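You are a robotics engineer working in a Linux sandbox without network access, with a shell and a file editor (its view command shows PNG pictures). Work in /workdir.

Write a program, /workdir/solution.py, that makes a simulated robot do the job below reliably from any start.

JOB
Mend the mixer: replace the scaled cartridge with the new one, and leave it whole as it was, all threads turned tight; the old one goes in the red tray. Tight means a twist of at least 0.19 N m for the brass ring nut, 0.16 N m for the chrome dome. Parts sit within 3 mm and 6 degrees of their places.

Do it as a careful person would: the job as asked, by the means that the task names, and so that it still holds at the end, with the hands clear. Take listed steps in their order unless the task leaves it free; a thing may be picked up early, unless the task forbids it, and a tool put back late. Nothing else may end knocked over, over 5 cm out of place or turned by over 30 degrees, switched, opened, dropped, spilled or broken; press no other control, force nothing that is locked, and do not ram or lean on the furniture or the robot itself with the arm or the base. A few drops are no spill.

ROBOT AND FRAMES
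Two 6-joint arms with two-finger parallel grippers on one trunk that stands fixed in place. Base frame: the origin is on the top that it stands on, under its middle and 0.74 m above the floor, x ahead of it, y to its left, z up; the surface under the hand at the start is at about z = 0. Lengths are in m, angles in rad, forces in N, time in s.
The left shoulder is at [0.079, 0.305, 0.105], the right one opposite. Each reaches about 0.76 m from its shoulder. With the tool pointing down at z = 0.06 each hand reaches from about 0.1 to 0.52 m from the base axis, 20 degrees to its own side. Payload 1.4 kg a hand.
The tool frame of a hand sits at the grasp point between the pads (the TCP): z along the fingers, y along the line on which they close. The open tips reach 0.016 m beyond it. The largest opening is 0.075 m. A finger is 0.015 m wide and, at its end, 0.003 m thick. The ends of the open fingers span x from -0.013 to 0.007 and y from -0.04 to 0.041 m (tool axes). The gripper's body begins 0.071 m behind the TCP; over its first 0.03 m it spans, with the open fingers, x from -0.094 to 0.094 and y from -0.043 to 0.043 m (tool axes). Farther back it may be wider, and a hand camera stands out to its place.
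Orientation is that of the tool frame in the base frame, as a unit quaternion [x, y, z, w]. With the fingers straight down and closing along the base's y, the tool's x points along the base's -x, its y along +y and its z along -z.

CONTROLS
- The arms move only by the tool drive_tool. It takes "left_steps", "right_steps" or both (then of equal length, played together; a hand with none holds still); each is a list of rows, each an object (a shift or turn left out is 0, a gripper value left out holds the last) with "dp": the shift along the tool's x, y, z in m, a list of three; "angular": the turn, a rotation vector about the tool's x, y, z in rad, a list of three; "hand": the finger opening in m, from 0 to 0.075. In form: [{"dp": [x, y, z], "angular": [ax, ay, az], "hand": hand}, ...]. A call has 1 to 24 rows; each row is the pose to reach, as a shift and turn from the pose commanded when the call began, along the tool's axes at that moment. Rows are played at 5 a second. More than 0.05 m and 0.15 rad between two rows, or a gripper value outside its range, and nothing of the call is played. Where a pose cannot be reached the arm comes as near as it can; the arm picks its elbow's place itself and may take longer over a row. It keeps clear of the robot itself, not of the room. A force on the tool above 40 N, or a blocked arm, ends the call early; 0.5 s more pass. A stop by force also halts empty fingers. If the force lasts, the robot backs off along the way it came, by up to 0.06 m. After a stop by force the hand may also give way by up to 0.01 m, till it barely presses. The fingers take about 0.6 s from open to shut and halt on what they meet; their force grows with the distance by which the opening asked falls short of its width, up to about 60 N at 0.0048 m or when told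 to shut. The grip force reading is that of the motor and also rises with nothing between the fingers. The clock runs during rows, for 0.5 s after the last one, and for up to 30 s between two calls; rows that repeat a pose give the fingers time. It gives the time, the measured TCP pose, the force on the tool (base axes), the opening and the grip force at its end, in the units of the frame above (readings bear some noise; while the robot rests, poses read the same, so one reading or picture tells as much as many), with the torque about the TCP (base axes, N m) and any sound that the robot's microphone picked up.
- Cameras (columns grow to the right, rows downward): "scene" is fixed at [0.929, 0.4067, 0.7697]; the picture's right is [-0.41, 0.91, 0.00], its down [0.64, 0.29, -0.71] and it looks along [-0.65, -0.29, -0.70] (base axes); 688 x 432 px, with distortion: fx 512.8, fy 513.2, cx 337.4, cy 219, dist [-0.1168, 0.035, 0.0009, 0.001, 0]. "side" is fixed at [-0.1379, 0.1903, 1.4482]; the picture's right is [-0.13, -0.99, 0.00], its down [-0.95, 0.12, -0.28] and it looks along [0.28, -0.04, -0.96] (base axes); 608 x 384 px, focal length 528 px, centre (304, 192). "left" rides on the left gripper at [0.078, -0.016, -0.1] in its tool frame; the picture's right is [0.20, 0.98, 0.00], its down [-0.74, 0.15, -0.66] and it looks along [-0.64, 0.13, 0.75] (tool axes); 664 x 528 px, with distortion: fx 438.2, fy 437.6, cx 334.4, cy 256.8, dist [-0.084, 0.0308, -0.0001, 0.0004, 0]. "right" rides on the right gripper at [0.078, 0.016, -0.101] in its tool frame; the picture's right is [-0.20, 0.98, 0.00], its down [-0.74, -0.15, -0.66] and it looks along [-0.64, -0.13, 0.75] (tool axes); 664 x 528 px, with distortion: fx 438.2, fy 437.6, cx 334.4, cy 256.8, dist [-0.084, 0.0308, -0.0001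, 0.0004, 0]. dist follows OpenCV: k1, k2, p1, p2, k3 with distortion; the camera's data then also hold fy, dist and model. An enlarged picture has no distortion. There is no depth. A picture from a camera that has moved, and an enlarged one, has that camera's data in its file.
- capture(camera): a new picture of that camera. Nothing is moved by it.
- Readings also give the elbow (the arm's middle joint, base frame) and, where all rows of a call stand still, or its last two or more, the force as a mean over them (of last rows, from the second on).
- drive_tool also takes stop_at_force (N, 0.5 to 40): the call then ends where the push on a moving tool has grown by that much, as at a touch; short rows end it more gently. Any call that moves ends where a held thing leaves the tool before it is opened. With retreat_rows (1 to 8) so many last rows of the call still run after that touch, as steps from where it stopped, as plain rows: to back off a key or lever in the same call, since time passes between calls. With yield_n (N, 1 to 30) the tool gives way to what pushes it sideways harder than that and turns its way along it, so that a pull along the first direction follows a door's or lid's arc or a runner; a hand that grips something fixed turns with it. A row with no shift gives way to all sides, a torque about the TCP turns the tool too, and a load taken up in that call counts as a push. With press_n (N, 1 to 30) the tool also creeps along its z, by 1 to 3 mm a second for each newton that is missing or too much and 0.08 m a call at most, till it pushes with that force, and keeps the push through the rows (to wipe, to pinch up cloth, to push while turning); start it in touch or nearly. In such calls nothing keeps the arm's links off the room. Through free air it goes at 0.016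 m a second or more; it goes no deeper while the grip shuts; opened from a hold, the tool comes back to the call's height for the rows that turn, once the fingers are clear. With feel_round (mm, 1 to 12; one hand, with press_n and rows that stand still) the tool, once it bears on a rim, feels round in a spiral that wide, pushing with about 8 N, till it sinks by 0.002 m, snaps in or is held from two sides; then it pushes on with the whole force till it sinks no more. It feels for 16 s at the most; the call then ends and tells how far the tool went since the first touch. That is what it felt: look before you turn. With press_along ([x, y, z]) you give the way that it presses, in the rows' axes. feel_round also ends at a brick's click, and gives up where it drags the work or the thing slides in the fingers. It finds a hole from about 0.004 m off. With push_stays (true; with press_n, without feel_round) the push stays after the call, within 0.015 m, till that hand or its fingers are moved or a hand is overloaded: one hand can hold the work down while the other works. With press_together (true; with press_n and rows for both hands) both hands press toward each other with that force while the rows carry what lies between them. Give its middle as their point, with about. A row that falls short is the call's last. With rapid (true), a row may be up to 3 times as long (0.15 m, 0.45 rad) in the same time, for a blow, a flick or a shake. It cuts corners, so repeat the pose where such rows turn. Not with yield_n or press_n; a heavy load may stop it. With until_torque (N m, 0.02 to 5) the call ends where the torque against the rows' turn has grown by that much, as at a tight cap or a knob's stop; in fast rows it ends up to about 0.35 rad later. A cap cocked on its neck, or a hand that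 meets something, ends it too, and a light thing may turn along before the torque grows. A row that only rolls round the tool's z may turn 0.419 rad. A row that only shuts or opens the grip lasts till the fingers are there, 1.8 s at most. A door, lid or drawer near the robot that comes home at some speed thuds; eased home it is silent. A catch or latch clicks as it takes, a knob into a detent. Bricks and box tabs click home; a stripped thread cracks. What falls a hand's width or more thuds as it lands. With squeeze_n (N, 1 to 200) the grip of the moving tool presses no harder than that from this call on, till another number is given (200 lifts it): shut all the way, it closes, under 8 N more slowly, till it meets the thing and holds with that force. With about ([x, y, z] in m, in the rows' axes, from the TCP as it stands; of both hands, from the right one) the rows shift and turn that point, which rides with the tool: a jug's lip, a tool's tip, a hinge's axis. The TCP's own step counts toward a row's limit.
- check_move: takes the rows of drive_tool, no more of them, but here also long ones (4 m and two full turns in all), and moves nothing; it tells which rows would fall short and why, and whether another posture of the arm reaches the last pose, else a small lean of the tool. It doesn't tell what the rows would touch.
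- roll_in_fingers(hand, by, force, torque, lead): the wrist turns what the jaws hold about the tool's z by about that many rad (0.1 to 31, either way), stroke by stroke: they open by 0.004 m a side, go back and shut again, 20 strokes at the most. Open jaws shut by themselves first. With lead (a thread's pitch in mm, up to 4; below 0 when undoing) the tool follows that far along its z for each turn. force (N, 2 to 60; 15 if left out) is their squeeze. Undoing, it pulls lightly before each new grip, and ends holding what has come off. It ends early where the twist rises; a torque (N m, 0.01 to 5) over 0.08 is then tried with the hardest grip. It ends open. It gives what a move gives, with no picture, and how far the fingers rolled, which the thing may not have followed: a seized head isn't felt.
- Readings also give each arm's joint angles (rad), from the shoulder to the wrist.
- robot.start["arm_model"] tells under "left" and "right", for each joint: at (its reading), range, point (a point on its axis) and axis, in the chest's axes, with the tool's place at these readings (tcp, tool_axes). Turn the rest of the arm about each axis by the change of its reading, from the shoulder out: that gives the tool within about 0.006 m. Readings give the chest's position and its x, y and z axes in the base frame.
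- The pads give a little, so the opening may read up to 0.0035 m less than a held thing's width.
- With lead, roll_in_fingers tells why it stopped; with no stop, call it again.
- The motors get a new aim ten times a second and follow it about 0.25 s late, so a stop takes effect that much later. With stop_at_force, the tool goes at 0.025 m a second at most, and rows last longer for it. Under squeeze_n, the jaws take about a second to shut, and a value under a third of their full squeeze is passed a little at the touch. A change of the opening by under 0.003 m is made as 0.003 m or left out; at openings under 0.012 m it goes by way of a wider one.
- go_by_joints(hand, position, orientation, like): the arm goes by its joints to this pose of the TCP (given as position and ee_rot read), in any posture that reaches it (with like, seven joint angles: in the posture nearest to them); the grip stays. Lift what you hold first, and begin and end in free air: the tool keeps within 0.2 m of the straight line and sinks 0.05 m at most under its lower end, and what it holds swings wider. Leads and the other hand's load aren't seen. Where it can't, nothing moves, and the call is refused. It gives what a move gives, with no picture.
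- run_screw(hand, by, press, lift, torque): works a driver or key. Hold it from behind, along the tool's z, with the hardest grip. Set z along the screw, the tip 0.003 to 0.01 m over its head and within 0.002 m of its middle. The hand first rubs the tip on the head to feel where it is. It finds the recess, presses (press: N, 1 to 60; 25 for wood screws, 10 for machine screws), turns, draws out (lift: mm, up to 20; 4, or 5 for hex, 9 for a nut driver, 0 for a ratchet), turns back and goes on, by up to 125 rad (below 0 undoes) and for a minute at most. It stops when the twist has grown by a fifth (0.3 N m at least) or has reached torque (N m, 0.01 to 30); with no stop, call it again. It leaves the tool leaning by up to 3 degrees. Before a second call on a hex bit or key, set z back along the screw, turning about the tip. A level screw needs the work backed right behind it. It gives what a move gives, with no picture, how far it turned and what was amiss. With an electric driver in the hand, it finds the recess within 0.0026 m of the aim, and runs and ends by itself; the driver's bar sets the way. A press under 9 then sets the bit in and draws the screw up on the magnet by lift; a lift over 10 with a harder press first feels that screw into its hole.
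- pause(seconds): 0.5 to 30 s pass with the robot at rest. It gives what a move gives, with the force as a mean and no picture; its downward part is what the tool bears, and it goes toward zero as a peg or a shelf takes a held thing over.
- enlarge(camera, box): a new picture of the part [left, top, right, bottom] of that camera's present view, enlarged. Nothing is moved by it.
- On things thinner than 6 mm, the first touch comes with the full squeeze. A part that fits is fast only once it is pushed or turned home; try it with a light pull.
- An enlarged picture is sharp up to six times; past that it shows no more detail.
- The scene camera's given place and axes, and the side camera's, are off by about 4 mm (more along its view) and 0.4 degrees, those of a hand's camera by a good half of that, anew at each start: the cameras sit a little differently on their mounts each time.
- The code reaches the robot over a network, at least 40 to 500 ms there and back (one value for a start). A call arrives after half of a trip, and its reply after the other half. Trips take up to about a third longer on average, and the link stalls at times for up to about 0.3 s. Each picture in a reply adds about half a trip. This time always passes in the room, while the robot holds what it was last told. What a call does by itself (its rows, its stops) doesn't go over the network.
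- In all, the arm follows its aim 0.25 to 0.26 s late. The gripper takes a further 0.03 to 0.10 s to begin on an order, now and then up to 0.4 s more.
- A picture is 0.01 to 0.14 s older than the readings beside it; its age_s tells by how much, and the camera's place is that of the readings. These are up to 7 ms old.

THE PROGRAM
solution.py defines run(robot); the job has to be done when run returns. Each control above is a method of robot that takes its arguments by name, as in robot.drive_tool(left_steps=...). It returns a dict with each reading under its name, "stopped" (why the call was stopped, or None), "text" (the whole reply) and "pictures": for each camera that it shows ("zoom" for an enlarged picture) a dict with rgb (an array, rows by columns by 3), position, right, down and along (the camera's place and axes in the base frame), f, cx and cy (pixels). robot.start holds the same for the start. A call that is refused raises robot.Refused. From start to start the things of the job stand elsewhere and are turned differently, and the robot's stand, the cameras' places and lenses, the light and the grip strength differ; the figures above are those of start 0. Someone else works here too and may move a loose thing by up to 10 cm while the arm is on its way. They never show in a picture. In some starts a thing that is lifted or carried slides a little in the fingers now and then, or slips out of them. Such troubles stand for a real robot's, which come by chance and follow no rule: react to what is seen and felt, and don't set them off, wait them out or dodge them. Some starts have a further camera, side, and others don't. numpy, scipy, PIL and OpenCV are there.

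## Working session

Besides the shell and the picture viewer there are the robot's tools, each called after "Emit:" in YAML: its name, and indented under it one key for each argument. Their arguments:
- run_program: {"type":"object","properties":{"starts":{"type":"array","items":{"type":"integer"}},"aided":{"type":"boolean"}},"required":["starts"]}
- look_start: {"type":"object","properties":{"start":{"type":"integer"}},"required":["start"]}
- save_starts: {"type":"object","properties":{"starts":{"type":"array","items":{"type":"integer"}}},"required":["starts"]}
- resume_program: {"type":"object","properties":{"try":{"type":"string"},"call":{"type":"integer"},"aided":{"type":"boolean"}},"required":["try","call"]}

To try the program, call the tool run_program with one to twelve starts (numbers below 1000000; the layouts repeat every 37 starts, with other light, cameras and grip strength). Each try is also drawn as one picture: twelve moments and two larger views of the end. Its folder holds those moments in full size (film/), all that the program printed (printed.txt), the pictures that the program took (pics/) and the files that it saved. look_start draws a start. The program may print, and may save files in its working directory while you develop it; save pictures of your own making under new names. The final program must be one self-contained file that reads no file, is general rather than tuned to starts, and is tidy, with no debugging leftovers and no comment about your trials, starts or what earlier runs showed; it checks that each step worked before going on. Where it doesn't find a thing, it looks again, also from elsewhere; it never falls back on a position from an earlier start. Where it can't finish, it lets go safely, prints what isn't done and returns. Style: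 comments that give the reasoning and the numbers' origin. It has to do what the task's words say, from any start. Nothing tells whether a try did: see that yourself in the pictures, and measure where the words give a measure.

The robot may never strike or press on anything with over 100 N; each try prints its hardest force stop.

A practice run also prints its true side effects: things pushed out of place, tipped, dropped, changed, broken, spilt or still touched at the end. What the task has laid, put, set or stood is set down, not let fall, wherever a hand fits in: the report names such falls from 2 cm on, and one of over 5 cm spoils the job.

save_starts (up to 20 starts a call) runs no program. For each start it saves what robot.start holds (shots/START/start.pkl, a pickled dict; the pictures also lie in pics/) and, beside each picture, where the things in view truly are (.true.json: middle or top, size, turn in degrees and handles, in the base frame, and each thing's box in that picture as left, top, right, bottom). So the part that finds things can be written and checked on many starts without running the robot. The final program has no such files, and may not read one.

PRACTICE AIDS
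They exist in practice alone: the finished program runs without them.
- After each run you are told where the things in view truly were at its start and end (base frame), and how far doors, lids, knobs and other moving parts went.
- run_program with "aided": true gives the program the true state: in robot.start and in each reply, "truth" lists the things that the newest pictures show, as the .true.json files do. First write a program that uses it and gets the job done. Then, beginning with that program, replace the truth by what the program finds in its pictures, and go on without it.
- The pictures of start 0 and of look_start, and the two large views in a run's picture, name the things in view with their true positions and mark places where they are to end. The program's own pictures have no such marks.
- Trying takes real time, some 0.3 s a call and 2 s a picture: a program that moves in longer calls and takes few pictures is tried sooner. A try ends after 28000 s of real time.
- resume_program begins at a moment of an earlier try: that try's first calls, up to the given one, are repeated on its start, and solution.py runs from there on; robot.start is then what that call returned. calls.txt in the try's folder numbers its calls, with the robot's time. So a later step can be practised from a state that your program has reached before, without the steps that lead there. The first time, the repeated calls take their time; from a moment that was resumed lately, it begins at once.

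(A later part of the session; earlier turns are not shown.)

```bash
cd /workdir; sed -n 1931,2320p solution.py
```

```text
    def is_allowed(self, tool):
        """Near the foot or the trunk, the controller has the last word on where the hand may go."""
        far = min(gap(tool.p, self.foot), gap(tool.p, TRUNK)) > 0.22
        return far or self.arm.allows(*self.way_up(tool)[::-1])

    # ------------------------------------------------------------------------ choosing grips

    def holds(self, part):
        """The ways to grip a part where it is, the better ones first.

        A lean of 0.35 rad is what the wrist needs to take a part up over the mixer's top.
        """
        bearing = self.arm.bearing(part.pose.p)
        sides = {'lever': [0, math.pi], 'cartridge': QUARTERS}.get(part.kind, CIRCLE)
        yaws = sorted(part.pose.yaw + np.array(sides), key=lambda yaw: abs(wrap(yaw - bearing)))
        if part.upright:
            return [upright_hold(part, yaw, lean, higher) for higher in (0, 4 * MM)
                    for lean in (0.35, 0.5, 0.2, 0, -0.2) for yaw in yaws]
        axis = part.pose.R[:, 2]
        waist = part.pose(WAIST[part.kind] * MM * UP)
        if part.kind == 'lever':
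            return self.cap_holds(part, waist)
        if axis[2] < -0.8:
            return [hold(waist, yaw, lean) for lean in (0.85, 0.35, 0, -0.3) for yaw in yaws]
        # In a tight spot the hand may come askew and tilted; the pads then square the part up.
        lengthwise = math.atan2(-axis[1], -axis[0])
        return [hold(waist, lengthwise + end + askew, lean).turned(tilt * axis, waist)
                for askew in (0, 0.25, -0.25, 0.42, -0.42) for tilt in (0, 0.28, -0.28)
                for lean in (0, 0.38, -0.3) for end in (0, math.pi)]

    def cap_holds(self, lever, waist):
        """Holds on a toppled lever: across its cap or, if it lies on its side, on the cap's faces."""
        across = lever.pose.R[:, 1]
        if abs(across[2]) > 0.7:
            across, waist = lever.pose.R[:, 2], lever.pose(lever.centre * 0.83) + 8 * MM * UP
        tools = []
        for lean in (0.35, 0, 0.6, -0.25, -0.5, 0.85):
            for y in (across, -across):
                yaw = math.atan2(-y[0], y[1])
                tool = hold(waist, yaw, lean).turned(math.asin(y[2]) * heading(yaw), waist)
                hand = self.arm.hand(lever.width_at(lever.pose.inv() @ tool) + 8 * MM)
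                if Thing('hand', hand, tool).distance(lever) > 1 * MM:
                    tools.append(tool)
        return tools

    def handle_holds(self, lever):
        """Holds across the lever's handle, from its root outward, for when its cap is in a corner."""
        if abs(lever.pose.R[2, 1]) >= 0.4:
            return []
        points = lever.pose(np.array([(38, 0, 22), (55, 0, 24.5), (72, 0, 27)]) * MM)
        points[:, 2] = np.maximum(points[:, 2], self.level(points) + 11 * MM)
        return [hold(point, lever.pose.yaw + end, lean)
                for point in points for lean in (0.35, 0, -0.25, 0.6) for end in (0, math.pi)]

    def home(self, part, grip):
        """Where a part so gripped would sit in the mixer; a round one is turned to suit the arm."""
        seat = self.seat(part)
        if part.threaded:
            yaw = (seat @ grip @ pointing_down((0, 0, 0), 0).inv()).yaw
            seat = seat.turned((self.arm.bearing(seat.p) - yaw) * UP)
        return seat

    def entry(self, part, grip):
        """The tool pose that holds a part upright, just above all that is on the mixer."""
        seat = self.home(part, grip)
        top = max(thing.heights[1] for thing in [self.mixer, *self.mounted] if thing is not part)
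        return seat.raised(top + 6 * MM - seat.p[2]) @ grip

    def suits_mixer(self, part, grip):
        """Whether a part can be fitted, or taken off, with this grip."""
        arm, home = self.arm, self.home(part, grip) @ grip
        hand = Thing('hand', arm.hand(part.width), home)
        below = [thing for thing in [self.mixer, *self.mounted] if thing is not part]
        return (grip.R[2, 2] < -0.8 and part.width_at(grip) == part.width
                and min(arm.room(self.entry(part, grip)), arm.room(home)) > arm.SPARE
                and all(hand.distance(thing) > 0 for thing in below))

    def useful_holds(self, part):
        """The holds that get a part into the mixer, or turn it a quarter of the way to upright."""
        axis, inward = part.pose.R[:, 2], part.pose.inv()
        if part.upright:
            return (tool for tool in self.holds(part) if self.suits_mixer(part, inward @ tool))
        if part.kind == 'lever':
            return (tool for tool in self.holds(part) if slant(inward @ tool) < 2.75)
        if axis[2] < -0.8:
            return (tool for tool in self.holds(part) if tool.R[2, 2] > -0.7)
        # Slanting by 45 degrees from its top end, a grip suits both ways of resting.
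        point, lean = (53 * MM, 0.8) if part.kind == 'cartridge' else (14 * MM, 0.87)
        return iter([hold(part.pose(point * UP), math.atan2(-axis[1], -axis[0]), lean)])

    def best_hold(self, part):
        """The hold to take on a part, or None; one of less use only if it is far easier to get at."""
        def merit(tool):
            access = self.access(tool, part)
            if any(np.all(np.less(tool.offset(other), (10 * MM, 0.1))) for other in self.failed):
                access /= 100
            return access if access > 0 and self.is_allowed(tool) else 0.0

        if part in self.mounted:
            return best_of(self.useful_holds(part), merit) or best_of(self.holds(part), merit)
        choices = [self.useful_holds(part), self.holds(part)]
        if part is self.lever:
            choices.append(self.handle_holds(part))
        best, least = None, 0.0
        for tools in choices:
            if least < 0.5 and (tool := best_of(tools, merit)) and merit(tool) > least:
                best, least = tool, 2 * merit(tool)
        return best

    def attitude(self):
        """How the held part is best set down: as near upright as the hand can follow it.

        From 0.16 rad off it settles by itself; the squat lever does so from 0.9 rad.
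        """
        grip, hand = self.grip, self.arm.hand(self.arm.width)
        bulk = hand.corners[hand.corners[:, 2] < -45 * MM]
        axis = grip.R[:, 0] if is_endwise(grip) else grip.R[:, 1]
        tilts = (0.3, 0.6, 0.75) if self.held is self.lever else (math.pi / 2, math.pi / 2 + 0.1)
        for tilt in (0, 0.08, 0.16, *tilts, math.pi):
            pose = min((self.held.rested(turn(way * tilt * axis)) for way in (1, -1)),
                       key=lambda pose: (pose @ grip).R[2, 2])
            if (pose @ grip)(bulk)[:, 2].min() > 7 * MM:
                break
        return pose

    def turns_at(self, spot):
        """Poses for the held part at a spot, those first that are easiest on the wrist."""
        attitude = self.attitude()
        poses = [standing(spot, yaw) @ attitude for yaw in CIRCLE]
        return sorted(poses, key=lambda pose: -self.arm.room(pose @ self.grip))

    def spots(self, avoid=()):
        """Free places on the board; first those with room, near the mixer and at an easy reach."""
        length, width = np.array(BOARD_SIZE) / 2 - 40 * MM
        cells = self.board.pose(grid(np.linspace(-length, length, 19), np.linspace(-width, width, 7),
                                     [BOARD_TOP]))
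        taken = np.vstack([*[thing.pose(thing.shape.probes) for thing in self.things()], *avoid])
        room = np.linalg.norm((cells[:, None] - taken)[..., :2], axis=2).min(1)
        cost = [0.5 * gap(cell, self.mixer.pose.p) + abs(gap(cell, self.foot) - 0.27) for cell in cells]
        order = np.argsort(cost - 3 * np.minimum(room, 0.08))
        return cells[order][room[order] > 45 * MM]

    def parking(self, avoid):
        """A free pose on the board for the held part, from which it can be taken on with ease."""
        part = self.held

        def merit(pose):
            there = copy.copy(part)
            there.pose = pose
            room = self.room_for(part, pose) / (45 * MM)
            if room < 0.4 or (now := self.access(pose @ self.grip, part)) <= 0:
                return 0.0
            later = islice(self.useful_holds(there), 1 if there.upright else 4)
            return min(room, now, max([0.05, *[self.access(tool, there) for tool in later]]))

        pose = best_of((pose for spot in self.spots(avoid) for pose in self.turns_at(spot)[:14]), merit)
        if pose is None:
            raise GiveUp(f'there is no free place for the {part.name}')
        return pose

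    # ------------------------------------------------------------------------ picking and placing

    def close_on(self, part, width, squeeze=FULL):
        """Shut the fingers; the pads give a little, so the opening may read up to 3.5 mm low."""
        if abs(self.arm.fingers(0, squeeze) - width) >= 4 * MM:
            raise Mishap(f'the fingers missed the {part.name}')
        self.held_width = self.arm.width

    def take(self, part, grip):
        """Note a part as held.  The pads have centred it, and turned its axis into their plane."""
        pose = grip.inv()
        if not is_endwise(grip):
            axis, pad = pose.R[:, 2], pose(grip(PAD) * UP)
            pose = pose.turned(math.asin(axis[1]) * unit(np.cross([0, 1, 0], axis)), pad)
            pose = pose.shifted([0, -pad[1], 0])
        self.held, self.grip, self.lost = part, pose.inv(), None
        if part in self.mounted:
            self.mounted.remove(part)

    def mount(self, part):
        """Note a part as being on the mixer."""
        self.mounted.append(part)
        part.pose, self.lost = self.seat(part), None

    def holding(self):
        """Whether the part is still between the fingers, which shut on when it slips out."""
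        return self.held is not None and self.arm.width > self.held_width - 5 * MM

    def check_holding(self):
        if not self.holding():
            raise Mishap(f'the {self.held.name} slipped out of the fingers')

    def look_at_held(self):
        """Take a picture, and measure in it how the part lies in the fingers."""
        self.check_holding()
        view = self.arm.look()
        if not self.measure_held(view):
            raise Mishap(f'the {self.held.name} is not in the fingers as it should be')
        return view

    def let_go(self):
        part, arm = self.held, self.arm
        part.pose = arm.pose @ self.grip.inv()
        arm.ease()
        self.held = None
        arm.fingers(part.opening(self.grip))

    def pick(self, part, tool):
        """Grip a loose part and lift it; False if it is not where it was taken to be."""
        arm, grip = self.arm, part.pose.inv() @ tool
        self.failed.append(tool)
        self.rise()
        arm.fingers(part.opening(grip))
        self.travel(tool.raised(HOVER))
        if not self.measure(part, arm.look()):
            return False
        tool = part.pose @ grip
        arm.move(tool.raised(25 * MM))
        if arm.press(arm.leaned(tool), 5 * MM, 5 * MM) > 4.5 * MM:
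            arm.ease()      # a finger has come down on something
            return False
        arm.settle(tool, 1 * MM)
        try:
            self.close_on(part, part.width_at(grip))
        except Mishap:
            arm.fingers(part.opening(grip))
            return False
        grip = part.pose.inv() @ arm.pose
        if part.threaded and self.is_on_top(part.pose.p) and not self.comes_free():
            self.mount(part)
            raise Mishap(f'the {part.name} is caught on its thread')
        self.take(part, grip)
        self.failed.clear()
        arm.move(arm.pose.raised(HOVER), step=0.015)
        return True

    def set_down(self, pose, free=8 * MM):
        """Lower the held part, feeling for the surface from `free` above it on, and let go."""
        arm, part, tool = self.arm, self.held, pose @ self.grip
        arm.move(tool.raised(free), step=0.015)
        arm.press(tool.raised(-2 * MM), 3 * MM)
        self.check_holding()
        self.let_go()
        part.pose = pose
        if pose.tilt < 0.8:     # it rights itself
            part.pose = standing([*part.middle[:2], part.heights[0]], pose.yaw)
        if is_endwise(self.grip):
            arm.move(arm.pose @ Pose([0, 0, -0.035]), step=0.01)    # one finger is under it
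        arm.move(arm.pose.raised(HOVER), step=0.015)

    def park(self, avoid=()):
        """Set the held part down on a place on the board that a last look shows to be free."""
        part, taken = self.held, list(avoid)
        self.rise()
        self.check_holding()
        if part is self.lever and needs_dragging(self.grip) and self.drag_upright():
            return
        for _ in range(8):
            pose = self.parking(taken)
            spot = np.array([*pose(part.centre)[:2], BOARD_TOP])
            if self.is_allowed(pose @ self.grip):
                self.travel((pose @ self.grip).raised(HOVER))
                self.check_holding()
                view = self.arm.look()
                known = self.measure_held(view)
                clear = known and self.is_clear(view, spot)
                if clear or not known or len(taken) > 2:
                    # Unless all is as expected, the surface is felt for all the way down.
                    self.set_down(pose, 8 * MM if clear else HOVER)
                    return
            taken.append(spot)
        raise GiveUp('the board is too crowded')

    def drag(self, end):
        """The lever's pose and the tool's, as it is righted on its way to this pose on the board.

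        The hand leans till the handle hangs 0.45 rad past the vertical, and stands it on its tip.
        As the hand then sinks and backs away, the tip trails and turns the cap between the pads.
        """
        way, pad = np.sign(self.grip.R[1, 1]), self.grip(PAD)
        lean = np.clip(slant(self.grip) - 1.2, 0.35, 1.35)

        def path(share):
            pose = end @ self.lever.rested(turn([0, (1 - share) * (slant(self.grip) - lean), 0]))
            over = end(pad + [0.085 * (1 - share) ** 2, 0, 0])      # it backs away by a handle's length
            pose = pose.shifted((over - pose(pad)) * [1, 1, 0])
            yaw = end.yaw + (way < 0) * math.pi
            return pose, hold(pose(pad), yaw, way * (lean + share * (0.35 - lean)))

        return path

    def drag_upright(self):
        """Right the held lever on a free stretch of the board; False if there is none."""
        arm, lever = self.arm, self.lever

        def merit(end):
            on_board = self.board.covers(end([[0.14, 0, 0]]), -10 * MM)[0]
            if not on_board or arm.room(self.drag(end)(0)[1]) < 0.1:
                return 0.0
            poses, tools = zip(*map(self.drag(end), np.linspace(0, 1, 5)))
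            room = min(self.room_for(lever, pose) for pose in poses) / (45 * MM)
            if room <= 0.4:
                return 0.0
            return min(room, self.access(tools[0], lever), self.access(tools[-1], lever),
                       *[self.leeway(tool, lever.width, self.things()) for tool in tools])

        end = best_of((standing(spot, yaw) for spot in self.spots() for yaw in CIRCLE), merit)
        if end is None:
            return False
        self.travel(self.drag(end)(0)[1].raised(HOVER))
        self.look_at_held()
        path = self.drag(end)
        arm.move(path(0)[1].raised(8 * MM), step=0.015)
        arm.push(path(0)[1], rest=1)
        self.close_on(lever, lever.width, 15)       # enough to carry it, yet it can turn
        arm.arrived(arm.follow(lambda share: path(share)[1], (0.006, 0.05)))
        self.grip = end.inv() @ path(1)[1]
        self.set_down(end, 0.0)
        return True

    def inspect(self, part, yaws, side=None):
        """An enlarged picture of an upright cartridge, with the hand turned to one of these yaws.

        If a side is given, the camera looks past it, along the tangent.  None if there is no room.
        """
        arm = self.arm
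        for yaw in sorted(yaws, key=lambda yaw: abs(wrap(yaw - arm.bearing(part.pose.p)))):
            tool = arm.leaned(pointing_down(part.pose.p + 0.02 * heading(yaw) + 0.115 * UP, yaw))
            if side is not None:
                beside = ((tool @ arm.mount).p - part.pose.p) @ heading(side)
                tool = tool.shifted((17.5 * MM - beside) * heading(side))
            if self.access(tool, part, OPEN) > 0:
                self.travel(tool)
                return arm.look(part.pose(45 * MM * UP), 40 * MM)
        return None

    def read_key(self, part):
        """Find how a standing cartridge is turned; False if it is no longer where it was.

        The rib is square to the stem, and seen side-on it widens the outline from 17.5 to 19.5 mm.
        If too few sides can be seen, the cartridge stays unkeyed and will be set down elsewhere.
        """
        self.rise()
        self.arm.fingers(OPEN)
        view = self.inspect(part, CIRCLE)
        if view is None:
            return True
        if not self.measure(part, view):
            return False
        self.measure_stem(part, view)
        bearing, possible = self.arm.bearing(part.pose.p), []
        for side in sorted(part.pose.yaw + QUARTERS, key=lambda side: -abs(math.sin(side - bearing))):
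            view = self.inspect(part, [side - math.pi / 2, side + math.pi / 2], side)
            if view is None:
                possible.append(side)
                continue
            if not self.measure(part, view):
                return False
            self.measure_stem(part, view)
            if flank(view, part.pose.p, side) > 18.5:
                possible = [side]
                break
        if len(possible) == 1:
            # The rib is a quarter turn from the cartridge's +x.
            quarters = round(wrap(possible[0] - part.pose.yaw) / (math.pi / 2)) - 1
            part.pose, part.keyed = part.pose.turned(quarters * math.pi / 2 * UP), True
        return True

    def pick_up(self, part):
        """Get a loose part into the hand from wherever it is, with the most useful grip there is."""
        for pose in self.sightings(part):
            part.pose = pose
            if not part.keyed and part.upright and self.rests(part) and not self.read_key(part):
                continue
            tool = self.best_hold(part)
            if tool and self.pick(part, tool):
                return
        raise GiveUp(f'the {part.name} is nowhere to be found where the hand can get at it')

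    def fetch(self, part):
        """Get a part into the hand with a grip that suits the mixer, setting it down between grips."""
        for grips in range(9):
            if not self.held:
                self.pick_up(part)
            if part.keyed and self.suits_mixer(part, self.grip):
                return
            # Four grips should do, however it lay; after that the place is suspect, and is changed.
            self.park([part.middle] if grips > 2 else [])
        raise GiveUp(f'the {part.name} cannot be got into the hand the right way')
```

```bash
cd /workdir; sed -n 2321,2669p solution.py
```

```text
    # ------------------------------------------------------------------------ threads

    def round_axis(self, part, bottom, yaw):
        """The upright hold on a threaded part whose bottom is at this height on the mixer."""
        axis = self.mixer.pose.p
        return pointing_down(axis + (bottom + part.tips + TIP) * UP, self.arm.bearing(axis) + yaw)

    def hand_yaw(self):
        """How far the hand is turned, as `round_axis` counts it."""
        x = self.arm.pose.R[:, 0]
        return wrap(math.atan2(-x[1], -x[0]) - self.arm.bearing(self.mixer.pose.p))

    def stroke(self, part, bottom, start, end, **options):
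        """Turn the hand about the mixer's axis, following the thread; returns the yaw reached.

        The wrist's own roll would not do, as its axis is some degrees off the thread's.
        """
        def path(share):
            turned = share * (end - start)
            return self.round_axis(part, bottom + LEAD * turned / (2 * math.pi), start + turned)

        self.arm.follow(path, (0.04, 0.135), **options)
        return self.hand_yaw()

    def regrip(self, part, bottom, yaw):
        """Open the fingers and swing them back round the part."""
        arm, start, goal = self.arm, self.hand_yaw(), self.round_axis(part, bottom, yaw)
        if arm.width < part.width + 10 * MM:
            arm.fingers(part.width + 16 * MM)

        def path(share):
            return self.round_axis(part, bottom, start + share * (yaw - start))

        arm.arrived(arm.follow(path, (0.04, 0.38), rest=2, rapid=True))     # rapid rows take 0.45 rad
        if arm.pose.offset(goal)[0] > 1.5 * MM:
            arm.settle(goal, 1.5 * MM)

    def comes_free(self):
        """Pull lightly: 6 mm of pull moves a free part that far, one still on its thread 1 mm."""
        arm = self.arm
        before, start = arm.pose.p[2], arm.goal
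        arm.push(start.raised(6 * MM))
        if arm.pose.p[2] - before > 3 * MM:
            return True
        arm.push(start, rest=1)
        return False

    def unscrew(self, part):
        """Undo a thread half a turn at a time, and end holding the part, once it has come free."""
        arm, seat, turned = self.arm, SEATS[part.kind] * MM, 0.0
        arm.move(self.round_axis(part, seat + 0.03, self.hand_yaw()))
        arm.move(self.round_axis(part, seat, self.hand_yaw()), step=0.01)
        while turned < TURNS[part.kind] + 3:
            bottom = min(seat + turned * LEAD, RESTS[part.kind] * MM)
            self.regrip(part, bottom, -STROKE)
            self.close_on(part, part.width, RUNNING if turned else FULL)
            reached = self.stroke(part, bottom + 0.5 * MM, -STROKE, STROKE)
            turned += max(reached + STROKE, 0.5) / (2 * math.pi)
            part.pose = self.mixer.pose.raised(RESTS[part.kind] * MM)
            grip = part.pose.inv() @ arm.pose
            if turned > TURNS[part.kind] and self.comes_free():
                arm.fingers(0)
                self.take(part, grip)
                return
        raise Mishap(f'the {part.name} does not come off its thread')

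    def twist(self, part, bottom):
        """Turn on in small steps with the hardest grip, till the thread is tight; returns the twist.

        The wrist's idle friction is in the reading, so it is first read with open fingers.  One
        reading scatters by 0.05 N m, so only what is felt in two steps running counts.
        """
        arm, start, felt = self.arm, 0.5, [0.0]
        self.regrip(part, bottom, start + 0.3)
        self.stroke(part, bottom, start + 0.3, start, rest=2)
        idle = arm.torque[2]
        self.close_on(part, part.width)
        for yaw in start - 0.025 * np.arange(1, 29):      # a step tightens it by 0.02 N m
            arm.push(self.round_axis(part, bottom - 0.5 * MM, yaw), rest=1)
            felt.append(arm.torque[2] - idle)
            if min(felt[-2:]) > OVERREAD * TIGHT[part.kind]:
                break
        arm.ease()
        return min(felt[-2:])

    def screw_on(self, part):
        """Run a part that rests on its thread's start down, and tighten it.

        The hand leads the thread by 1 mm, a push of 3 N, so that it takes.  A stop on torque may be
        mere friction, so each is tried by `twist`; a thread that is tight too soon is crossed.
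        """
        arm, seat, turned = self.arm, SEATS[part.kind] * MM, 0.0
        arm.move(self.round_axis(part, RESTS[part.kind] * MM, self.hand_yaw()), step=0.005)
        while turned < TURNS[part.kind] + 3:
            bottom = max(RESTS[part.kind] * MM - turned * LEAD, seat)
            self.regrip(part, bottom, STROKE)
            self.close_on(part, part.width, RUNNING)
            reached = self.stroke(part, bottom - 1 * MM, STROKE, -STROKE, until_torque=0.22)
            turned += max(STROKE - reached, 0.5) / (2 * math.pi)
            if arm.stopped and self.twist(part, bottom) > OVERREAD * TIGHT[part.kind]:
                if turned < TURNS[part.kind] - 0.75:
                    raise Mishap(f'the {part.name} is tight before it is home')
                arm.fingers(part.width + 16 * MM)
                return
        raise Mishap(f'the {part.name} does not get tight')

    # ------------------------------------------------------------------------ taking apart

    def vantage(self, tool):
        """A pose above and a little beside this one, from which the most of the mixer's top shows."""
        view = View(self.arm.robot.start['pictures'][self.arm.side], self.arm)
        top, pose = Shape(lathe((23, 110), (23, 118))), self.mixer.pose
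        if self.mounted:
            top, pose = assembly(self.mounted[-1].kind), self.mounted[-1].pose

        def shown(candidate):
            view.tool = candidate
            return len(expected_edges(view, top, pose, self.load(candidate), 3)[0])

        shifts = [reach * heading(yaw) for reach in (0.015, 0.035) for yaw in CIRCLE[::3]]
        return max((self.aloft(tool.shifted(shift)) for shift in shifts), key=shown)

    def look_at_mixer(self, tool):
        """Measure the mixer and the held part from near this pose; find the mixer if it has moved."""
        for seed in range(3):
            before = self.mixer.pose
            self.travel(self.vantage(tool))
            if self.measure_mixer(self.look_at_held() if self.held else self.arm.look()):
                return
            self.rise()
            self.find_mixer(self.look_over(before.p, 0.18, 4, seed))
            tool = self.mixer.pose @ before.inv() @ tool
        raise Mishap('the mixer is not to be seen clearly')

    def pull_off(self, part, grip):
        """Grip a push-fitted part and draw it straight up."""
        arm, tool = self.arm, part.pose @ grip
        arm.move(tool.raised(0.03))
        arm.settle(tool, 1 * MM)
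        self.close_on(part, part.width)
        self.take(part, part.pose.inv() @ arm.pose)
        rise = self.entry(part, self.grip).p[2] - arm.goal.p[2]
        arm.arrived(arm.push(arm.goal.raised(rise), 4 * MM))

    def take_off(self, part):
        """Get a part off the mixer and into the hand."""
        arm, tool = self.arm, self.best_hold(part)
        if tool is None:
            raise GiveUp('the mixer stands where the hand cannot work on it')
        grip = part.pose.inv() @ tool
        self.rise()
        arm.fingers(part.opening(grip))
        self.look_at_mixer(tool)
        arm.move(self.aloft(part.pose @ grip))
        if part.threaded:
            self.unscrew(part)
            arm.move(arm.pose.raised(self.entry(part, self.grip).p[2] - arm.pose.p[2]), step=0.008)
        else:
            self.pull_off(part, grip)
        self.check_holding()

    def discard(self):
        """Set the held cartridge down in the middle of the tray, which may have been moved."""
        part, moved = self.held, True
        for seed in range(4):
            poses = self.turns_at(self.tray.pose.p + TRAY_FLOOR * UP)
            pose = best_of(poses, lambda pose: self.access(pose @ self.grip, part))
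            if pose is None:
                raise GiveUp('the tray is out of reach')
            self.travel((pose @ self.grip).raised(HOVER))
            if self.tray_stayed(self.look_at_held()) or not moved:
                self.set_down(pose)
                self.check_tray(part)
                return
            self.rise()
            before = self.tray.pose.p
            self.find_tray(self.look_over(before, 0.16, 3, seed))
            moved = gap(before, self.tray.pose.p) > 10 * MM
        raise Mishap('the tray is never where it was seen')

    def check_tray(self, part):
        """See that a part that was put in the tray has stayed in it, upright or not."""
        if not self.measure(part, self.arm.look()):
            self.lost = part
            part.pose, self.lost = next(self.sightings(part), part.pose), None
        if np.any(np.abs(self.tray.pose.inv()(part.middle)[:2]) > np.array(TRAY_SIZE) / 2 - 15 * MM):
            raise Mishap(f'the {part.name} is not in the tray')

    def remove(self, part):
        """Take a part off, or up from where it fell, and put it in the tray or aside."""
        if part in self.mounted:
            self.take_off(part)
        else:
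            self.pick_up(part)
        if part is self.old:
            self.discard()
        else:
            self.park()

    # ------------------------------------------------------------------------ putting together

    def slide_on(self, part):
        """Lower the held part onto the mixer, as far as it goes with a light push."""
        arm = self.arm
        self.look_at_mixer(self.entry(part, self.grip))
        seat = self.home(part, self.grip)
        arm.move(self.entry(part, self.grip).raised(4 * MM), step=0.015)
        arm.settle(self.entry(part, self.grip), 1 * MM)
        # Each try runs from 4 mm above where the part can catch to 2 mm past where it rests.  The
        # cartridge is aimed at 95 mm only: that is 11 mm past where its rib can catch.
        top = CATCHES[part.kind] + 4
        bottom = 95.0 if part is self.new else RESTS[part.kind] - 2
        twists = [] if part.threaded else [0.06, -0.06]
        tries = [(x, y, 0) for x, y in FEELING] + [(0, 0, yaw) for yaw in twists]
        while tries:
            x, y, yaw = tries.pop(0)
            tool = seat.turned(yaw * UP).shifted([x * MM, y * MM, 0]) @ self.grip
            arm.settle(tool.raised((top - SEATS[part.kind]) * MM))
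            short = arm.press(arm.goal.raised((bottom - top) * MM), 6 * MM)
            self.check_holding()
            if short < 7.5 * MM:
                return
            if part is self.new and short < 17 * MM and not yaw:
                tries = [(x, y, yaw) for yaw in twists]     # it is in the bore, but its rib has caught
            arm.ease()
        raise Mishap(f'the {part.name} does not go on')

    def press_home(self, part):
        """Press a push fit 13 mm past its seat: 35 N at most, and 9 mm short if it is home."""
        arm = self.arm
        home = self.home(part, self.grip) @ self.grip
        short = arm.press(arm.goal.raised(home.p[2] - arm.goal.p[2] - 13 * MM), 12 * MM, 2 * MM)
        self.check_holding()
        if part is self.new and short > 12 * MM:
            raise Mishap(f'the {part.name} does not go home')

    def thumb_down(self):
        """Press on the lever's cap with the shut finger tips, which cannot slide as a grip can."""
        arm = self.arm
        arm.move(arm.pose.raised(35 * MM), step=0.015)
        arm.fingers(0)
        cap = self.seat(self.lever)(27.5 * MM * UP)
        tool = arm.leaned(pointing_down(cap + 0.025 * UP, arm.bearing(cap), 0.3))
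        tool = tool.shifted(cap - tool([3 * MM, 0, TIP]))
        arm.settle(tool.raised(5 * MM))
        arm.press(arm.goal.raised(-22 * MM), 14 * MM, 2 * MM)
        arm.ease()

    def fit(self, part):
        """Put a part on the mixer and make it fast; one that went on badly first comes off again."""
        arm = self.arm
        if part in self.mounted:
            self.take_off(part)
        self.fetch(part)
        self.slide_on(part)
        if not part.threaded and not arm.snapped:
            self.press_home(part)
        self.let_go()
        self.mount(part)
        if part.threaded:
            self.screw_on(part)
        if part is self.lever and not arm.snapped:
            self.thumb_down()
            if not arm.snapped:
                raise Mishap('the lever does not snap home')
        arm.move(arm.pose.raised(0.03), step=0.01)
        if part is self.lever:
            # Each part is seen in its place as the next is fitted; the last needs a look of its own.
            self.look_at_mixer(arm.pose)

    # ------------------------------------------------------------------------ the whole job

    def recover(self):
        """After a mishap, get the hand empty and clear, so that the next attempt starts afresh."""
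        arm, part = self.arm, self.held
        arm.ease()
        if self.holding():
            if self.is_on_top(arm.pose.p):
                rise = max(0.0, self.entry(part, self.grip).p[2] - arm.pose.p[2])
                arm.push(arm.pose.raised(rise), 4 * MM)
            if part is self.new:
                part.keyed = False      # a misread key may be what went wrong
            self.park()
        elif part:
            part.pose, self.held, self.lost = arm.pose @ self.grip.inv(), None, part
            arm.move(arm.pose.raised(0.03), step=0.01)
        else:
            arm.fingers(min(OPEN, arm.width + 20 * MM))
        self.rise()

    def persist(self, step, *parts):
        """Carry out a step, starting it afresh after a mishap or a picture that defeats the fits.

        A part that is regripped several times may slip each time, so the limit is generous.
        """
        for attempt in range(12):
            self.attempt = attempt
            try:
                if attempt:
                    self.recover()
                step(*parts)
                return
            except GiveUp:
                raise
            except Exception as mishap:
                print(f'Trying again, because {mishap}.')
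        raise GiveUp('one step gave trouble time and again')

    def stand_down(self):
        """Leave things safe: what is held is set down, if need be just where the hand is."""
        with suppress(Exception):
            self.recover()
            return
        with suppress(Exception):
            if self.holding():
                self.arm.press(self.arm.goal.raised(-self.lowest(self.arm.pose)), 3 * MM, 5 * MM)
                self.let_go()
            self.rise()

    def withdraw(self):
        """Take the hand well clear of the work, a hand's width farther up."""
        with suppress(Mishap):
            self.arm.move(self.arm.pose.raised(0.1))

    def mend(self):
        """Work through the steps; those that are not done stay in the list."""
        try:
            self.persist(self.survey)
            self.surveyed = True
            while self.steps:
                self.persist(*self.steps[0])
                self.steps.pop(0)
            self.withdraw()
        except GiveUp as reason:
            self.stand_down()
            print(f'The {self.arm.side} arm stopped, because {reason}.')


def run(robot):
    """The left arm does the job; the right one takes over if the left cannot find the things."""
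    for side in ('left', 'right'):
        job = Job(Arm(robot, side))
        job.mend()
        if job.surveyed:
            break
    if job.steps:
        print('Not done:', ', '.join(f'{step.__name__} the {part.name}' for step, part in job.steps))
    else:
        print('The mixer is mended.')
```

```bash
cd /workdir; cp solution.py old/solution_final_v2.py; rm -rf old/src_055; cp -r src old/src_055; md5sum solution.py
```

```text
726c5c1f574a5bffe70c3660c71c3357  solution.py
```

Emit:
run_program:
  starts: [230,231,232,233,234,235,236,237,238,239,240,241]
  aided: false

```text
start 230: the program ran to its end; ended at 1576 s after 611 calls; force stops 0; side effects: none; picture: runs/055_start230/film.png
truly, at the start (base frame, m): new cartridge middle [0.215, 0.496, 0.047], turned -75.0 degrees; chrome dome middle [0.382, 0.247, 0.126], turned 161.0 degrees; tap lever middle [0.348, 0.259, 0.152], turned 161.0 degrees; scrap top [0.36, 0.445, 0.014], turned -90.0 degrees; red tray middle [0.36, 0.445, 0.023], turned -90.0 degrees; basin mixer middle [0.365, 0.253, 0.064], turned 161.0 degrees; tap board middle [0.32, 0.22, 0.005], turned -90.0 degrees; basin mixer leaflet middle [0.571, -0.045, 0.133], turned -89.0 degrees; yellow t-shirt middle [0.49, 0.632, 0.022], its own corners (two of the hem, then the upper outer ends) [[0.513, 0.581, 0.003], [0.484, 0.636, 0.002], [0.552, 0.664, 0.001], [0.375, 0.588, 0.002]], the middle of its top edge [0.455, 0.677, 0.002], 22% lying open; iron middle [0.741, -0.52, 0.196], turned -90.0 degrees
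truly, at the end (base frame, m): new cartridge middle [0.383, 0.245, 0.113], turned 161.0 degrees; chrome dome middle [0.383, 0.247, 0.126], turned -17.0 degrees; tap lever middle [0.348, 0.258, 0.152], turned 161.0 degrees; scaled cartridge middle [0.361, 0.443, 0.051], turned -149.0 degrees; scrap top [0.36, 0.445, 0.014], turned -90.0 degrees; basin mixer middle [0.366, 0.252, 0.064], turned 161.0 degrees; tap board middle [0.32, 0.22, 0.005], turned -90.0 degrees; basin mixer leaflet middle [0.571, -0.045, 0.133], turned -89.0 degrees; red tray middle [0.36, 0.445, 0.023], turned -90.0 degrees; iron middle [0.741, -0.52, 0.196], turned -90.0 degrees
truly, parts that move: iron heat dial turns from 0 (shut) to 270 (open) degrees: 0 at the start, 0 to 0 on the way, 0 at the end
Trying again, because a move ended early: stopped in row 7 (left hand): the held thing left the tool; the commanded pose is now the measured one.
The mixer is mended.

start 231: the program ran to its end; ended at 880 s after 514 calls; force stops 0; side effects: none; picture: runs/055_start231/film.png
truly, at the start (base frame, m): new cartridge middle [0.14, 0.453, 0.018], turned -87.0 degrees; chrome dome middle [0.382, 0.247, 0.126], turned 161.0 degrees; tap lever middle [0.348, 0.259, 0.152], turned 161.0 degrees; scrap top [0.36, 0.445, 0.014], turned -90.0 degrees; red tray middle [0.36, 0.445, 0.023], turned -90.0 degrees; basin mixer middle [0.365, 0.253, 0.064], turned 161.0 degrees; tap board middle [0.32, 0.22, 0.005], turned -90.0 degrees; basin mixer leaflet middle [0.594, -0.136, 0.133], turned -95.0 degrees; yellow t-shirt middle [0.49, 0.632, 0.022], its own corners (two of the hem, then the upper outer ends) [[0.513, 0.581, 0.003], [0.484, 0.636, 0.002], [0.552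, 0.664, 0.001], [0.375, 0.588, 0.002]], the middle of its top edge [0.455, 0.677, 0.002], 22% lying open; iron middle [0.741, -0.52, 0.196], turned -90.0 degrees
truly, at the end (base frame, m): new cartridge middle [0.383, 0.246, 0.113], turned 162.0 degrees; brass ring nut middle [0.383, 0.247, 0.121], turned -25.0 degrees; chrome dome middle [0.383, 0.247, 0.126], turned -8.0 degrees; tap lever middle [0.348, 0.258, 0.152], turned 162.0 degrees; scaled cartridge middle [0.359, 0.444, 0.051], turned -150.0 degrees; scrap top [0.36, 0.445, 0.014], turned -90.0 degrees; basin mixer leaflet middle [0.594, -0.136, 0.133], turned -95.0 degrees; basin mixer middle [0.366, 0.253, 0.064], turned 161.0 degrees; tap board middle [0.321, 0.22, 0.005], turned -90.0 degrees; red tray middle [0.36, 0.445, 0.023], turned -90.0 degrees; iron middle [0.741, -0.52, 0.196], turned -90.0 degrees
The mixer is mended.

start 232: the program ran to its end; ended at 773 s after 450 calls; force stops 0; side effects: none; picture: runs/055_start232/film.png
truly, at the start (base frame, m): new cartridge middle [0.229, 0.361, 0.047], turned -133.0 degrees; chrome dome middle [0.335, 0.195, 0.126], turned -180.0 degrees; tap lever middle [0.299, 0.195, 0.152], turned -180.0 degrees; scrap top [0.36, 0.345, 0.014], turned -90.0 degrees; red tray middle [0.36, 0.345, 0.023], turned -90.0 degrees; basin mixer middle [0.317, 0.195, 0.064], turned -180.0 degrees; basin mixer leaflet middle [0.6, -0.191, 0.133], turned -87.0 degrees; tap board middle [0.32, 0.12, 0.005], turned -90.0 degrees; yellow t-shirt middle [0.49, 0.532, 0.022], its own corners (two of the hem, then the upper outer ends) [[0.513, 0.481, 0.003], [0.484, 0.536, 0.002], [0.552, 0.564, 0.001], [0.375, 0.488, 0.002]], the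 middle of its top edge [0.455, 0.577, 0.002], 22% lying open
truly, at the end (base frame, m): new cartridge middle [0.335, 0.194, 0.113], turned 180.0 degrees; chrome dome middle [0.335, 0.195, 0.126], turned 2.0 degrees; tap lever middle [0.299, 0.194, 0.152], turned -179.0 degrees; scaled cartridge middle [0.361, 0.343, 0.051], turned -165.0 degrees; scrap top [0.36, 0.345, 0.014], turned -90.0 degrees; basin mixer leaflet middle [0.6, -0.191, 0.133], turned -87.0 degrees; basin mixer middle [0.317, 0.195, 0.064], turned 180.0 degrees; tap board middle [0.32, 0.12, 0.005], turned -90.0 degrees; red tray middle [0.36, 0.345, 0.023], turned -90.0 degrees
The mixer is mended.

start 233: the program ran to its end; ended at 790 s after 482 calls; force stops 0; side effects: none; picture: runs/055_start233/film.png
truly, at the start (base frame, m): new cartridge middle [0.238, 0.362, 0.047], turned 154.0 degrees; chrome dome middle [0.335, 0.195, 0.126], turned -180.0 degrees; tap lever middle [0.299, 0.195, 0.152], turned -180.0 degrees; scrap top [0.36, 0.345, 0.014], turned -90.0 degrees; red tray middle [0.36, 0.345, 0.023], turned -90.0 degrees; basin mixer middle [0.317, 0.195, 0.064], turned -180.0 degrees; basin mixer leaflet middle [0.571, -0.219, 0.133], turned -88.0 degrees; tap board middle [0.32, 0.12, 0.005], turned -90.0 degrees; yellow t-shirt middle [0.49, 0.532, 0.022], its own corners (two of the hem, then the upper outer ends) [[0.513, 0.481, 0.003], [0.484, 0.536, 0.002], [0.552, 0.564, 0.001], [0.375, 0.488, 0.002]], the middle of its top edge [0.455, 0.577, 0.002], 22% lying open
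truly, at the end (base frame, m): new cartridge middle [0.335, 0.193, 0.113], turned -179.0 degrees; brass ring nut middle [0.335, 0.194, 0.121], turned -162.0 degrees; chrome dome middle [0.335, 0.194, 0.126], turned 12.0 degrees; tap lever middle [0.299, 0.193, 0.152], turned -178.0 degrees; scaled cartridge middle [0.36, 0.343, 0.051], turned -165.0 degrees; scrap top [0.361, 0.345, 0.014], turned -90.0 degrees; basin mixer leaflet middle [0.571, -0.219, 0.133], turned -88.0 degrees; basin mixer middle [0.317, 0.194, 0.064], turned -180.0 degrees; tap board middle [0.32, 0.12, 0.005], turned -90.0 degrees; red tray middle [0.361, 0.345, 0.023], turned -90.0 degrees
The mixer is mended.

start 234: the program ran to its end; ended at 864 s after 475 calls; force stops 0; side effects: none; picture: runs/055_start234/film.png
truly, at the start (base frame, m): new cartridge middle [0.228, 0.402, 0.047], turned -3.0 degrees; chrome dome middle [0.335, 0.195, 0.126], turned -180.0 degrees; tap lever middle [0.299, 0.195, 0.152], turned -180.0 degrees; scrap top [0.36, 0.345, 0.014], turned -90.0 degrees; red tray middle [0.36, 0.345, 0.023], turned -90.0 degrees; basin mixer middle [0.317, 0.195, 0.064], turned -180.0 degrees; tap board middle [0.32, 0.12, 0.005], turned -90.0 degrees; basin mixer leaflet middle [0.574, -0.143, 0.133], turned -87.0 degrees; yellow t-shirt middle [0.49, 0.532, 0.022], its own corners (two of the hem, then the upper outer ends) [[0.513, 0.481, 0.003], [0.484, 0.536, 0.002], [0.552, 0.564, 0.001], [0.375, 0.488, 0.002]], the middle of its top edge [0.455, 0.577, 0.002], 22% lying open
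truly, at the end (base frame, m): new cartridge middle [0.335, 0.194, 0.113], turned -180.0 degrees; chrome dome middle [0.335, 0.195, 0.126], turned 15.0 degrees; tap lever middle [0.299, 0.195, 0.152], turned 179.0 degrees; scaled cartridge middle [0.36, 0.343, 0.051], turned -165.0 degrees; scrap top [0.36, 0.345, 0.014], turned -90.0 degrees; basin mixer leaflet middle [0.574, -0.143, 0.133], turned -87.0 degrees; basin mixer middle [0.317, 0.195, 0.064], turned 180.0 degrees; tap board middle [0.32, 0.12, 0.005], turned -90.0 degrees; red tray middle [0.36, 0.345, 0.023], turned -90.0 degrees
The mixer is mended.

start 235: the program ran to its end; ended at 799 s after 472 calls; force stops 0; side effects: none; picture: runs/055_start235/film.png
truly, at the start (base frame, m): new cartridge middle [0.237, 0.396, 0.047], turned 41.0 degrees; chrome dome middle [0.335, 0.195, 0.126], turned -180.0 degrees; tap lever middle [0.299, 0.195, 0.152], turned -180.0 degrees; scrap top [0.36, 0.345, 0.014], turned -90.0 degrees; red tray middle [0.36, 0.345, 0.023], turned -90.0 degrees; basin mixer middle [0.317, 0.195, 0.064], turned -180.0 degrees; basin mixer leaflet middle [0.593, -0.21, 0.133], turned -94.0 degrees; tap board middle [0.32, 0.12, 0.005], turned -90.0 degrees; yellow t-shirt middle [0.49, 0.532, 0.022], its own corners (two of the hem, then the upper outer ends) [[0.513, 0.481, 0.003], [0.484, 0.536, 0.002], [0.552, 0.564, 0.001], [0.375, 0.488, 0.002]], the middle of its top edge [0.455, 0.577, 0.002], 22% lying open
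truly, at the end (base frame, m): new cartridge middle [0.336, 0.194, 0.113], turned -180.0 degrees; chrome dome middle [0.335, 0.195, 0.126], turned 15.0 degrees; tap lever middle [0.299, 0.194, 0.152], turned -179.0 degrees; scaled cartridge middle [0.357, 0.343, 0.051], turned -166.0 degrees; scrap top [0.36, 0.345, 0.014], turned -90.0 degrees; basin mixer leaflet middle [0.593, -0.21, 0.133], turned -94.0 degrees; basin mixer middle [0.317, 0.195, 0.064], turned 180.0 degrees; tap board middle [0.32, 0.12, 0.005], turned -90.0 degrees; red tray middle [0.36, 0.345, 0.023], turned -90.0 degrees
The mixer is mended.

start 236: the program ran to its end; ended at 954 s after 506 calls; force stops 0; side effects: none; picture: runs/055_start236/film.png
truly, at the start (base frame, m): new cartridge middle [0.211, 0.398, 0.047], turned 95.0 degrees; chrome dome middle [0.335, 0.195, 0.126], turned -180.0 degrees; tap lever middle [0.299, 0.195, 0.152], turned -180.0 degrees; scrap top [0.36, 0.345, 0.014], turned -90.0 degrees; red tray middle [0.36, 0.345, 0.023], turned -90.0 degrees; basin mixer middle [0.317, 0.195, 0.064], turned -180.0 degrees; basin mixer leaflet middle [0.586, -0.187, 0.133], turned -95.0 degrees; tap board middle [0.32, 0.12, 0.005], turned -90.0 degrees; yellow t-shirt middle [0.49, 0.532, 0.022], its own corners (two of the hem, then the upper outer ends) [[0.513, 0.481, 0.003], [0.484, 0.536, 0.002], [0.552, 0.564, 0.001], [0.375, 0.488, 0.002]], the middle of its top edge [0.455, 0.577, 0.002], 22% lying open
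truly, at the end (base frame, m): new cartridge middle [0.335, 0.194, 0.113], turned 179.0 degrees; brass ring nut middle [0.335, 0.195, 0.121], turned -170.0 degrees; chrome dome middle [0.335, 0.195, 0.126], turned 0.0 degrees; tap lever middle [0.299, 0.195, 0.152], turned 180.0 degrees; scaled cartridge middle [0.36, 0.343, 0.051], turned -165.0 degrees; scrap top [0.36, 0.345, 0.014], turned -90.0 degrees; basin mixer leaflet middle [0.586, -0.187, 0.133], turned -95.0 degrees; basin mixer middle [0.317, 0.195, 0.064], turned 180.0 degrees; tap board middle [0.32, 0.12, 0.005], turned -90.0 degrees; red tray middle [0.36, 0.345, 0.023], turned -90.0 degrees
Trying again, because a move ended early: stopped in row 5 (left hand): the held thing left the tool; the commanded pose is now the measured one.
The mixer is mended.

start 237: the program ran to its end; ended at 970 s after 520 calls; force stops 0; side effects: none; picture: runs/055_start237/film.png
truly, at the start (base frame, m): new cartridge middle [0.229, 0.461, 0.047], turned 88.0 degrees; chrome dome middle [0.382, 0.247, 0.126], turned 161.0 degrees; tap lever middle [0.348, 0.259, 0.152], turned 161.0 degrees; scrap top [0.36, 0.445, 0.014], turned -90.0 degrees; red tray middle [0.36, 0.445, 0.023], turned -90.0 degrees; basin mixer middle [0.365, 0.253, 0.064], turned 161.0 degrees; tap board middle [0.32, 0.22, 0.005], turned -90.0 degrees; basin mixer leaflet middle [0.585, -0.119, 0.133], turned -86.0 degrees; yellow t-shirt middle [0.49, 0.632, 0.022], its own corners (two of the hem, then the upper outer ends) [[0.513, 0.581, 0.003], [0.484, 0.636, 0.002], [0.552, 0.664, 0.001], [0.375, 0.588, 0.002]], the middle of its top edge [0.455, 0.677, 0.002], 22% lying open; iron middle [0.741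, -0.52, 0.196], turned -90.0 degrees
truly, at the end (base frame, m): new cartridge middle [0.382, 0.246, 0.113], turned 162.0 degrees; chrome dome middle [0.382, 0.246, 0.126], turned -3.0 degrees; tap lever middle [0.348, 0.258, 0.152], turned 162.0 degrees; scaled cartridge middle [0.361, 0.444, 0.051], turned -149.0 degrees; scrap top [0.36, 0.445, 0.014], turned -90.0 degrees; basin mixer leaflet middle [0.585, -0.119, 0.133], turned -86.0 degrees; basin mixer middle [0.365, 0.252, 0.064], turned 161.0 degrees; tap board middle [0.32, 0.22, 0.005], turned -90.0 degrees; red tray middle [0.36, 0.445, 0.023], turned -90.0 degrees; iron middle [0.741, -0.52, 0.196], turned -90.0 degrees
truly, parts that move: iron heat dial turns from 0 (shut) to 270 (open) degrees: 0 at the start, 0 to 0 on the way, 0 at the end
Trying again, because a move ended early: stopped in row 6 (left hand): the held thing left the tool; the commanded pose is now the measured one.
The mixer is mended.

start 238: the program ran to its end; ended at 971 s after 562 calls; force stops 0; side effects: none; picture: runs/055_start238/film.png
truly, at the start (base frame, m): new cartridge middle [0.131, 0.407, 0.018], turned -91.0 degrees; chrome dome middle [0.382, 0.247, 0.126], turned 161.0 degrees; tap lever middle [0.348, 0.259, 0.152], turned 161.0 degrees; scrap top [0.36, 0.445, 0.014], turned -90.0 degrees; red tray middle [0.36, 0.445, 0.023], turned -90.0 degrees; basin mixer middle [0.365, 0.253, 0.064], turned 161.0 degrees; tap board middle [0.32, 0.22, 0.005], turned -90.0 degrees; basin mixer leaflet middle [0.603, -0.1, 0.133], turned -87.0 degrees; yellow t-shirt middle [0.49, 0.632, 0.022], its own corners (two of the hem, then the upper outer ends) [[0.513, 0.581, 0.003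], [0.484, 0.636, 0.002], [0.552, 0.664, 0.001], [0.375, 0.588, 0.002]], the middle of its top edge [0.455, 0.677, 0.002], 22% lying open; iron middle [0.741, -0.52, 0.196], turned -90.0 degrees
truly, at the end (base frame, m): new cartridge middle [0.383, 0.245, 0.113], turned 162.0 degrees; chrome dome middle [0.383, 0.247, 0.126], turned -13.0 degrees; tap lever middle [0.348, 0.257, 0.152], turned 163.0 degrees; scaled cartridge middle [0.361, 0.443, 0.051], turned -150.0 degrees; scrap top [0.361, 0.445, 0.014], turned -90.0 degrees; basin mixer middle [0.366, 0.252, 0.064], turned 161.0 degrees; basin mixer leaflet middle [0.603, -0.1, 0.133], turned -87.0 degrees; tap board middle [0.321, 0.22, 0.005], turned -90.0 degrees; red tray middle [0.361, 0.445, 0.023], turned -90.0 degrees; iron middle [0.741, -0.52, 0.196], turned -90.0 degrees
Trying again, because a move ended early: stopped in row 5 (left hand): the held thing left the tool; the commanded pose is now the measured one.
The mixer is mended.

start 239: the program ran to its end; ended at 771 s after 454 calls; force stops 0; side effects: none; picture: runs/055_start239/film.png
truly, at the start (base frame, m): new cartridge middle [0.211, 0.374, 0.047], turned -80.0 degrees; chrome dome middle [0.335, 0.195, 0.126], turned -180.0 degrees; tap lever middle [0.299, 0.195, 0.152], turned -180.0 degrees; scrap top [0.36, 0.345, 0.014], turned -90.0 degrees; red tray middle [0.36, 0.345, 0.023], turned -90.0 degrees; basin mixer middle [0.317, 0.195, 0.064], turned -180.0 degrees; basin mixer leaflet middle [0.579, -0.181, 0.133], turned -88.0 degrees; tap board middle [0.32, 0.12, 0.005], turned -90.0 degrees; yellow t-shirt middle [0.49, 0.532, 0.022], its own corners (two of the hem, then the upper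 outer ends) [[0.513, 0.481, 0.003], [0.484, 0.536, 0.002], [0.552, 0.564, 0.001], [0.375, 0.488, 0.002]], the middle of its top edge [0.455, 0.577, 0.002], 22% lying open
truly, at the end (base frame, m): new cartridge middle [0.335, 0.194, 0.113], turned 179.0 degrees; chrome dome middle [0.335, 0.195, 0.126], turned 167.0 degrees; tap lever middle [0.299, 0.194, 0.152], turned -179.0 degrees; scaled cartridge middle [0.358, 0.341, 0.051], turned -166.0 degrees; scrap top [0.36, 0.345, 0.014], turned -90.0 degrees; basin mixer leaflet middle [0.579, -0.181, 0.133], turned -88.0 degrees; basin mixer middle [0.317, 0.195, 0.064], turned 180.0 degrees; tap board middle [0.32, 0.12, 0.005], turned -90.0 degrees; red tray middle [0.36, 0.345, 0.023], turned -90.0 degrees
The mixer is mended.

start 240: the program ran to its end; ended at 950 s after 513 calls; force stops 0; side effects: none; picture: runs/055_start240/film.png
truly, at the start (base frame, m): new cartridge middle [0.133, 0.26, 0.017], turned -95.0 degrees; chrome dome middle [0.335, 0.195, 0.126], turned -180.0 degrees; tap lever middle [0.299, 0.195, 0.152], turned -180.0 degrees; scrap top [0.36, 0.345, 0.014], turned -90.0 degrees; red tray middle [0.36, 0.345, 0.023], turned -90.0 degrees; basin mixer middle [0.317, 0.195, 0.064], turned -180.0 degrees; tap board middle [0.32, 0.12, 0.005], turned -90.0 degrees; basin mixer leaflet middle [0.608, -0.173, 0.133], turned -90.0 degrees; yellow t-shirt middle [0.49, 0.532, 0.022], its own corners (two of the hem, then the upper outer ends) [[0.513, 0.481, 0.003], [0.484, 0.536, 0.002], [0.552, 0.564, 0.001], [0.375, 0.488, 0.002]], the middle of its top edge [0.455, 0.577, 0.002], 22% lying open
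truly, at the end (base frame, m): new cartridge middle [0.335, 0.194, 0.113], turned -180.0 degrees; chrome dome middle [0.335, 0.195, 0.126], turned 26.0 degrees; tap lever middle [0.298, 0.194, 0.152], turned -179.0 degrees; scaled cartridge middle [0.355, 0.344, 0.051], turned -165.0 degrees; scrap top [0.36, 0.345, 0.014], turned -90.0 degrees; basin mixer leaflet middle [0.608, -0.173, 0.133], turned -90.0 degrees; basin mixer middle [0.317, 0.195, 0.064], turned 180.0 degrees; tap board middle [0.32, 0.12, 0.005], turned -90.0 degrees; red tray middle [0.36, 0.345, 0.023], turned -90.0 degrees
The mixer is mended.

start 241: the program ran to its end; ended at 805 s after 455 calls; force stops 0; side effects: none; picture: runs/055_start241/film.png
truly, at the start (base frame, m): new cartridge middle [0.214, 0.402, 0.047], turned -84.0 degrees; chrome dome middle [0.335, 0.195, 0.126], turned -180.0 degrees; tap lever middle [0.299, 0.195, 0.152], turned -180.0 degrees; scrap top [0.36, 0.345, 0.014], turned -90.0 degrees; red tray middle [0.36, 0.345, 0.023], turned -90.0 degrees; basin mixer middle [0.317, 0.195, 0.064], turned -180.0 degrees; basin mixer leaflet middle [0.593, -0.227, 0.133], turned -93.0 degrees; tap board middle [0.32, 0.12, 0.005], turned -90.0 degrees; yellow t-shirt middle [0.49, 0.532, 0.022], its own corners (two of the hem, then the upper outer ends) [[0.513, 0.481, 0.003], [0.484, 0.536, 0.002], [0.552, 0.564, 0.001], [0.375, 0.488, 0.002]], the middle of its top edge [0.455, 0.577, 0.002], 22% lying open
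truly, at the end (base frame, m): new cartridge middle [0.336, 0.194, 0.113], turned -179.0 degrees; chrome dome middle [0.335, 0.195, 0.126], turned 2.0 degrees; tap lever middle [0.299, 0.194, 0.152], turned -179.0 degrees; scaled cartridge middle [0.361, 0.342, 0.051], turned -166.0 degrees; scrap top [0.36, 0.345, 0.014], turned -90.0 degrees; basin mixer leaflet middle [0.593, -0.227, 0.133], turned -93.0 degrees; basin mixer middle [0.317, 0.195, 0.064], turned 180.0 degrees; tap board middle [0.32, 0.12, 0.005], turned -90.0 degrees; red tray middle [0.36, 0.345, 0.023], turned -90.0 degrees
The mixer is mended.
```

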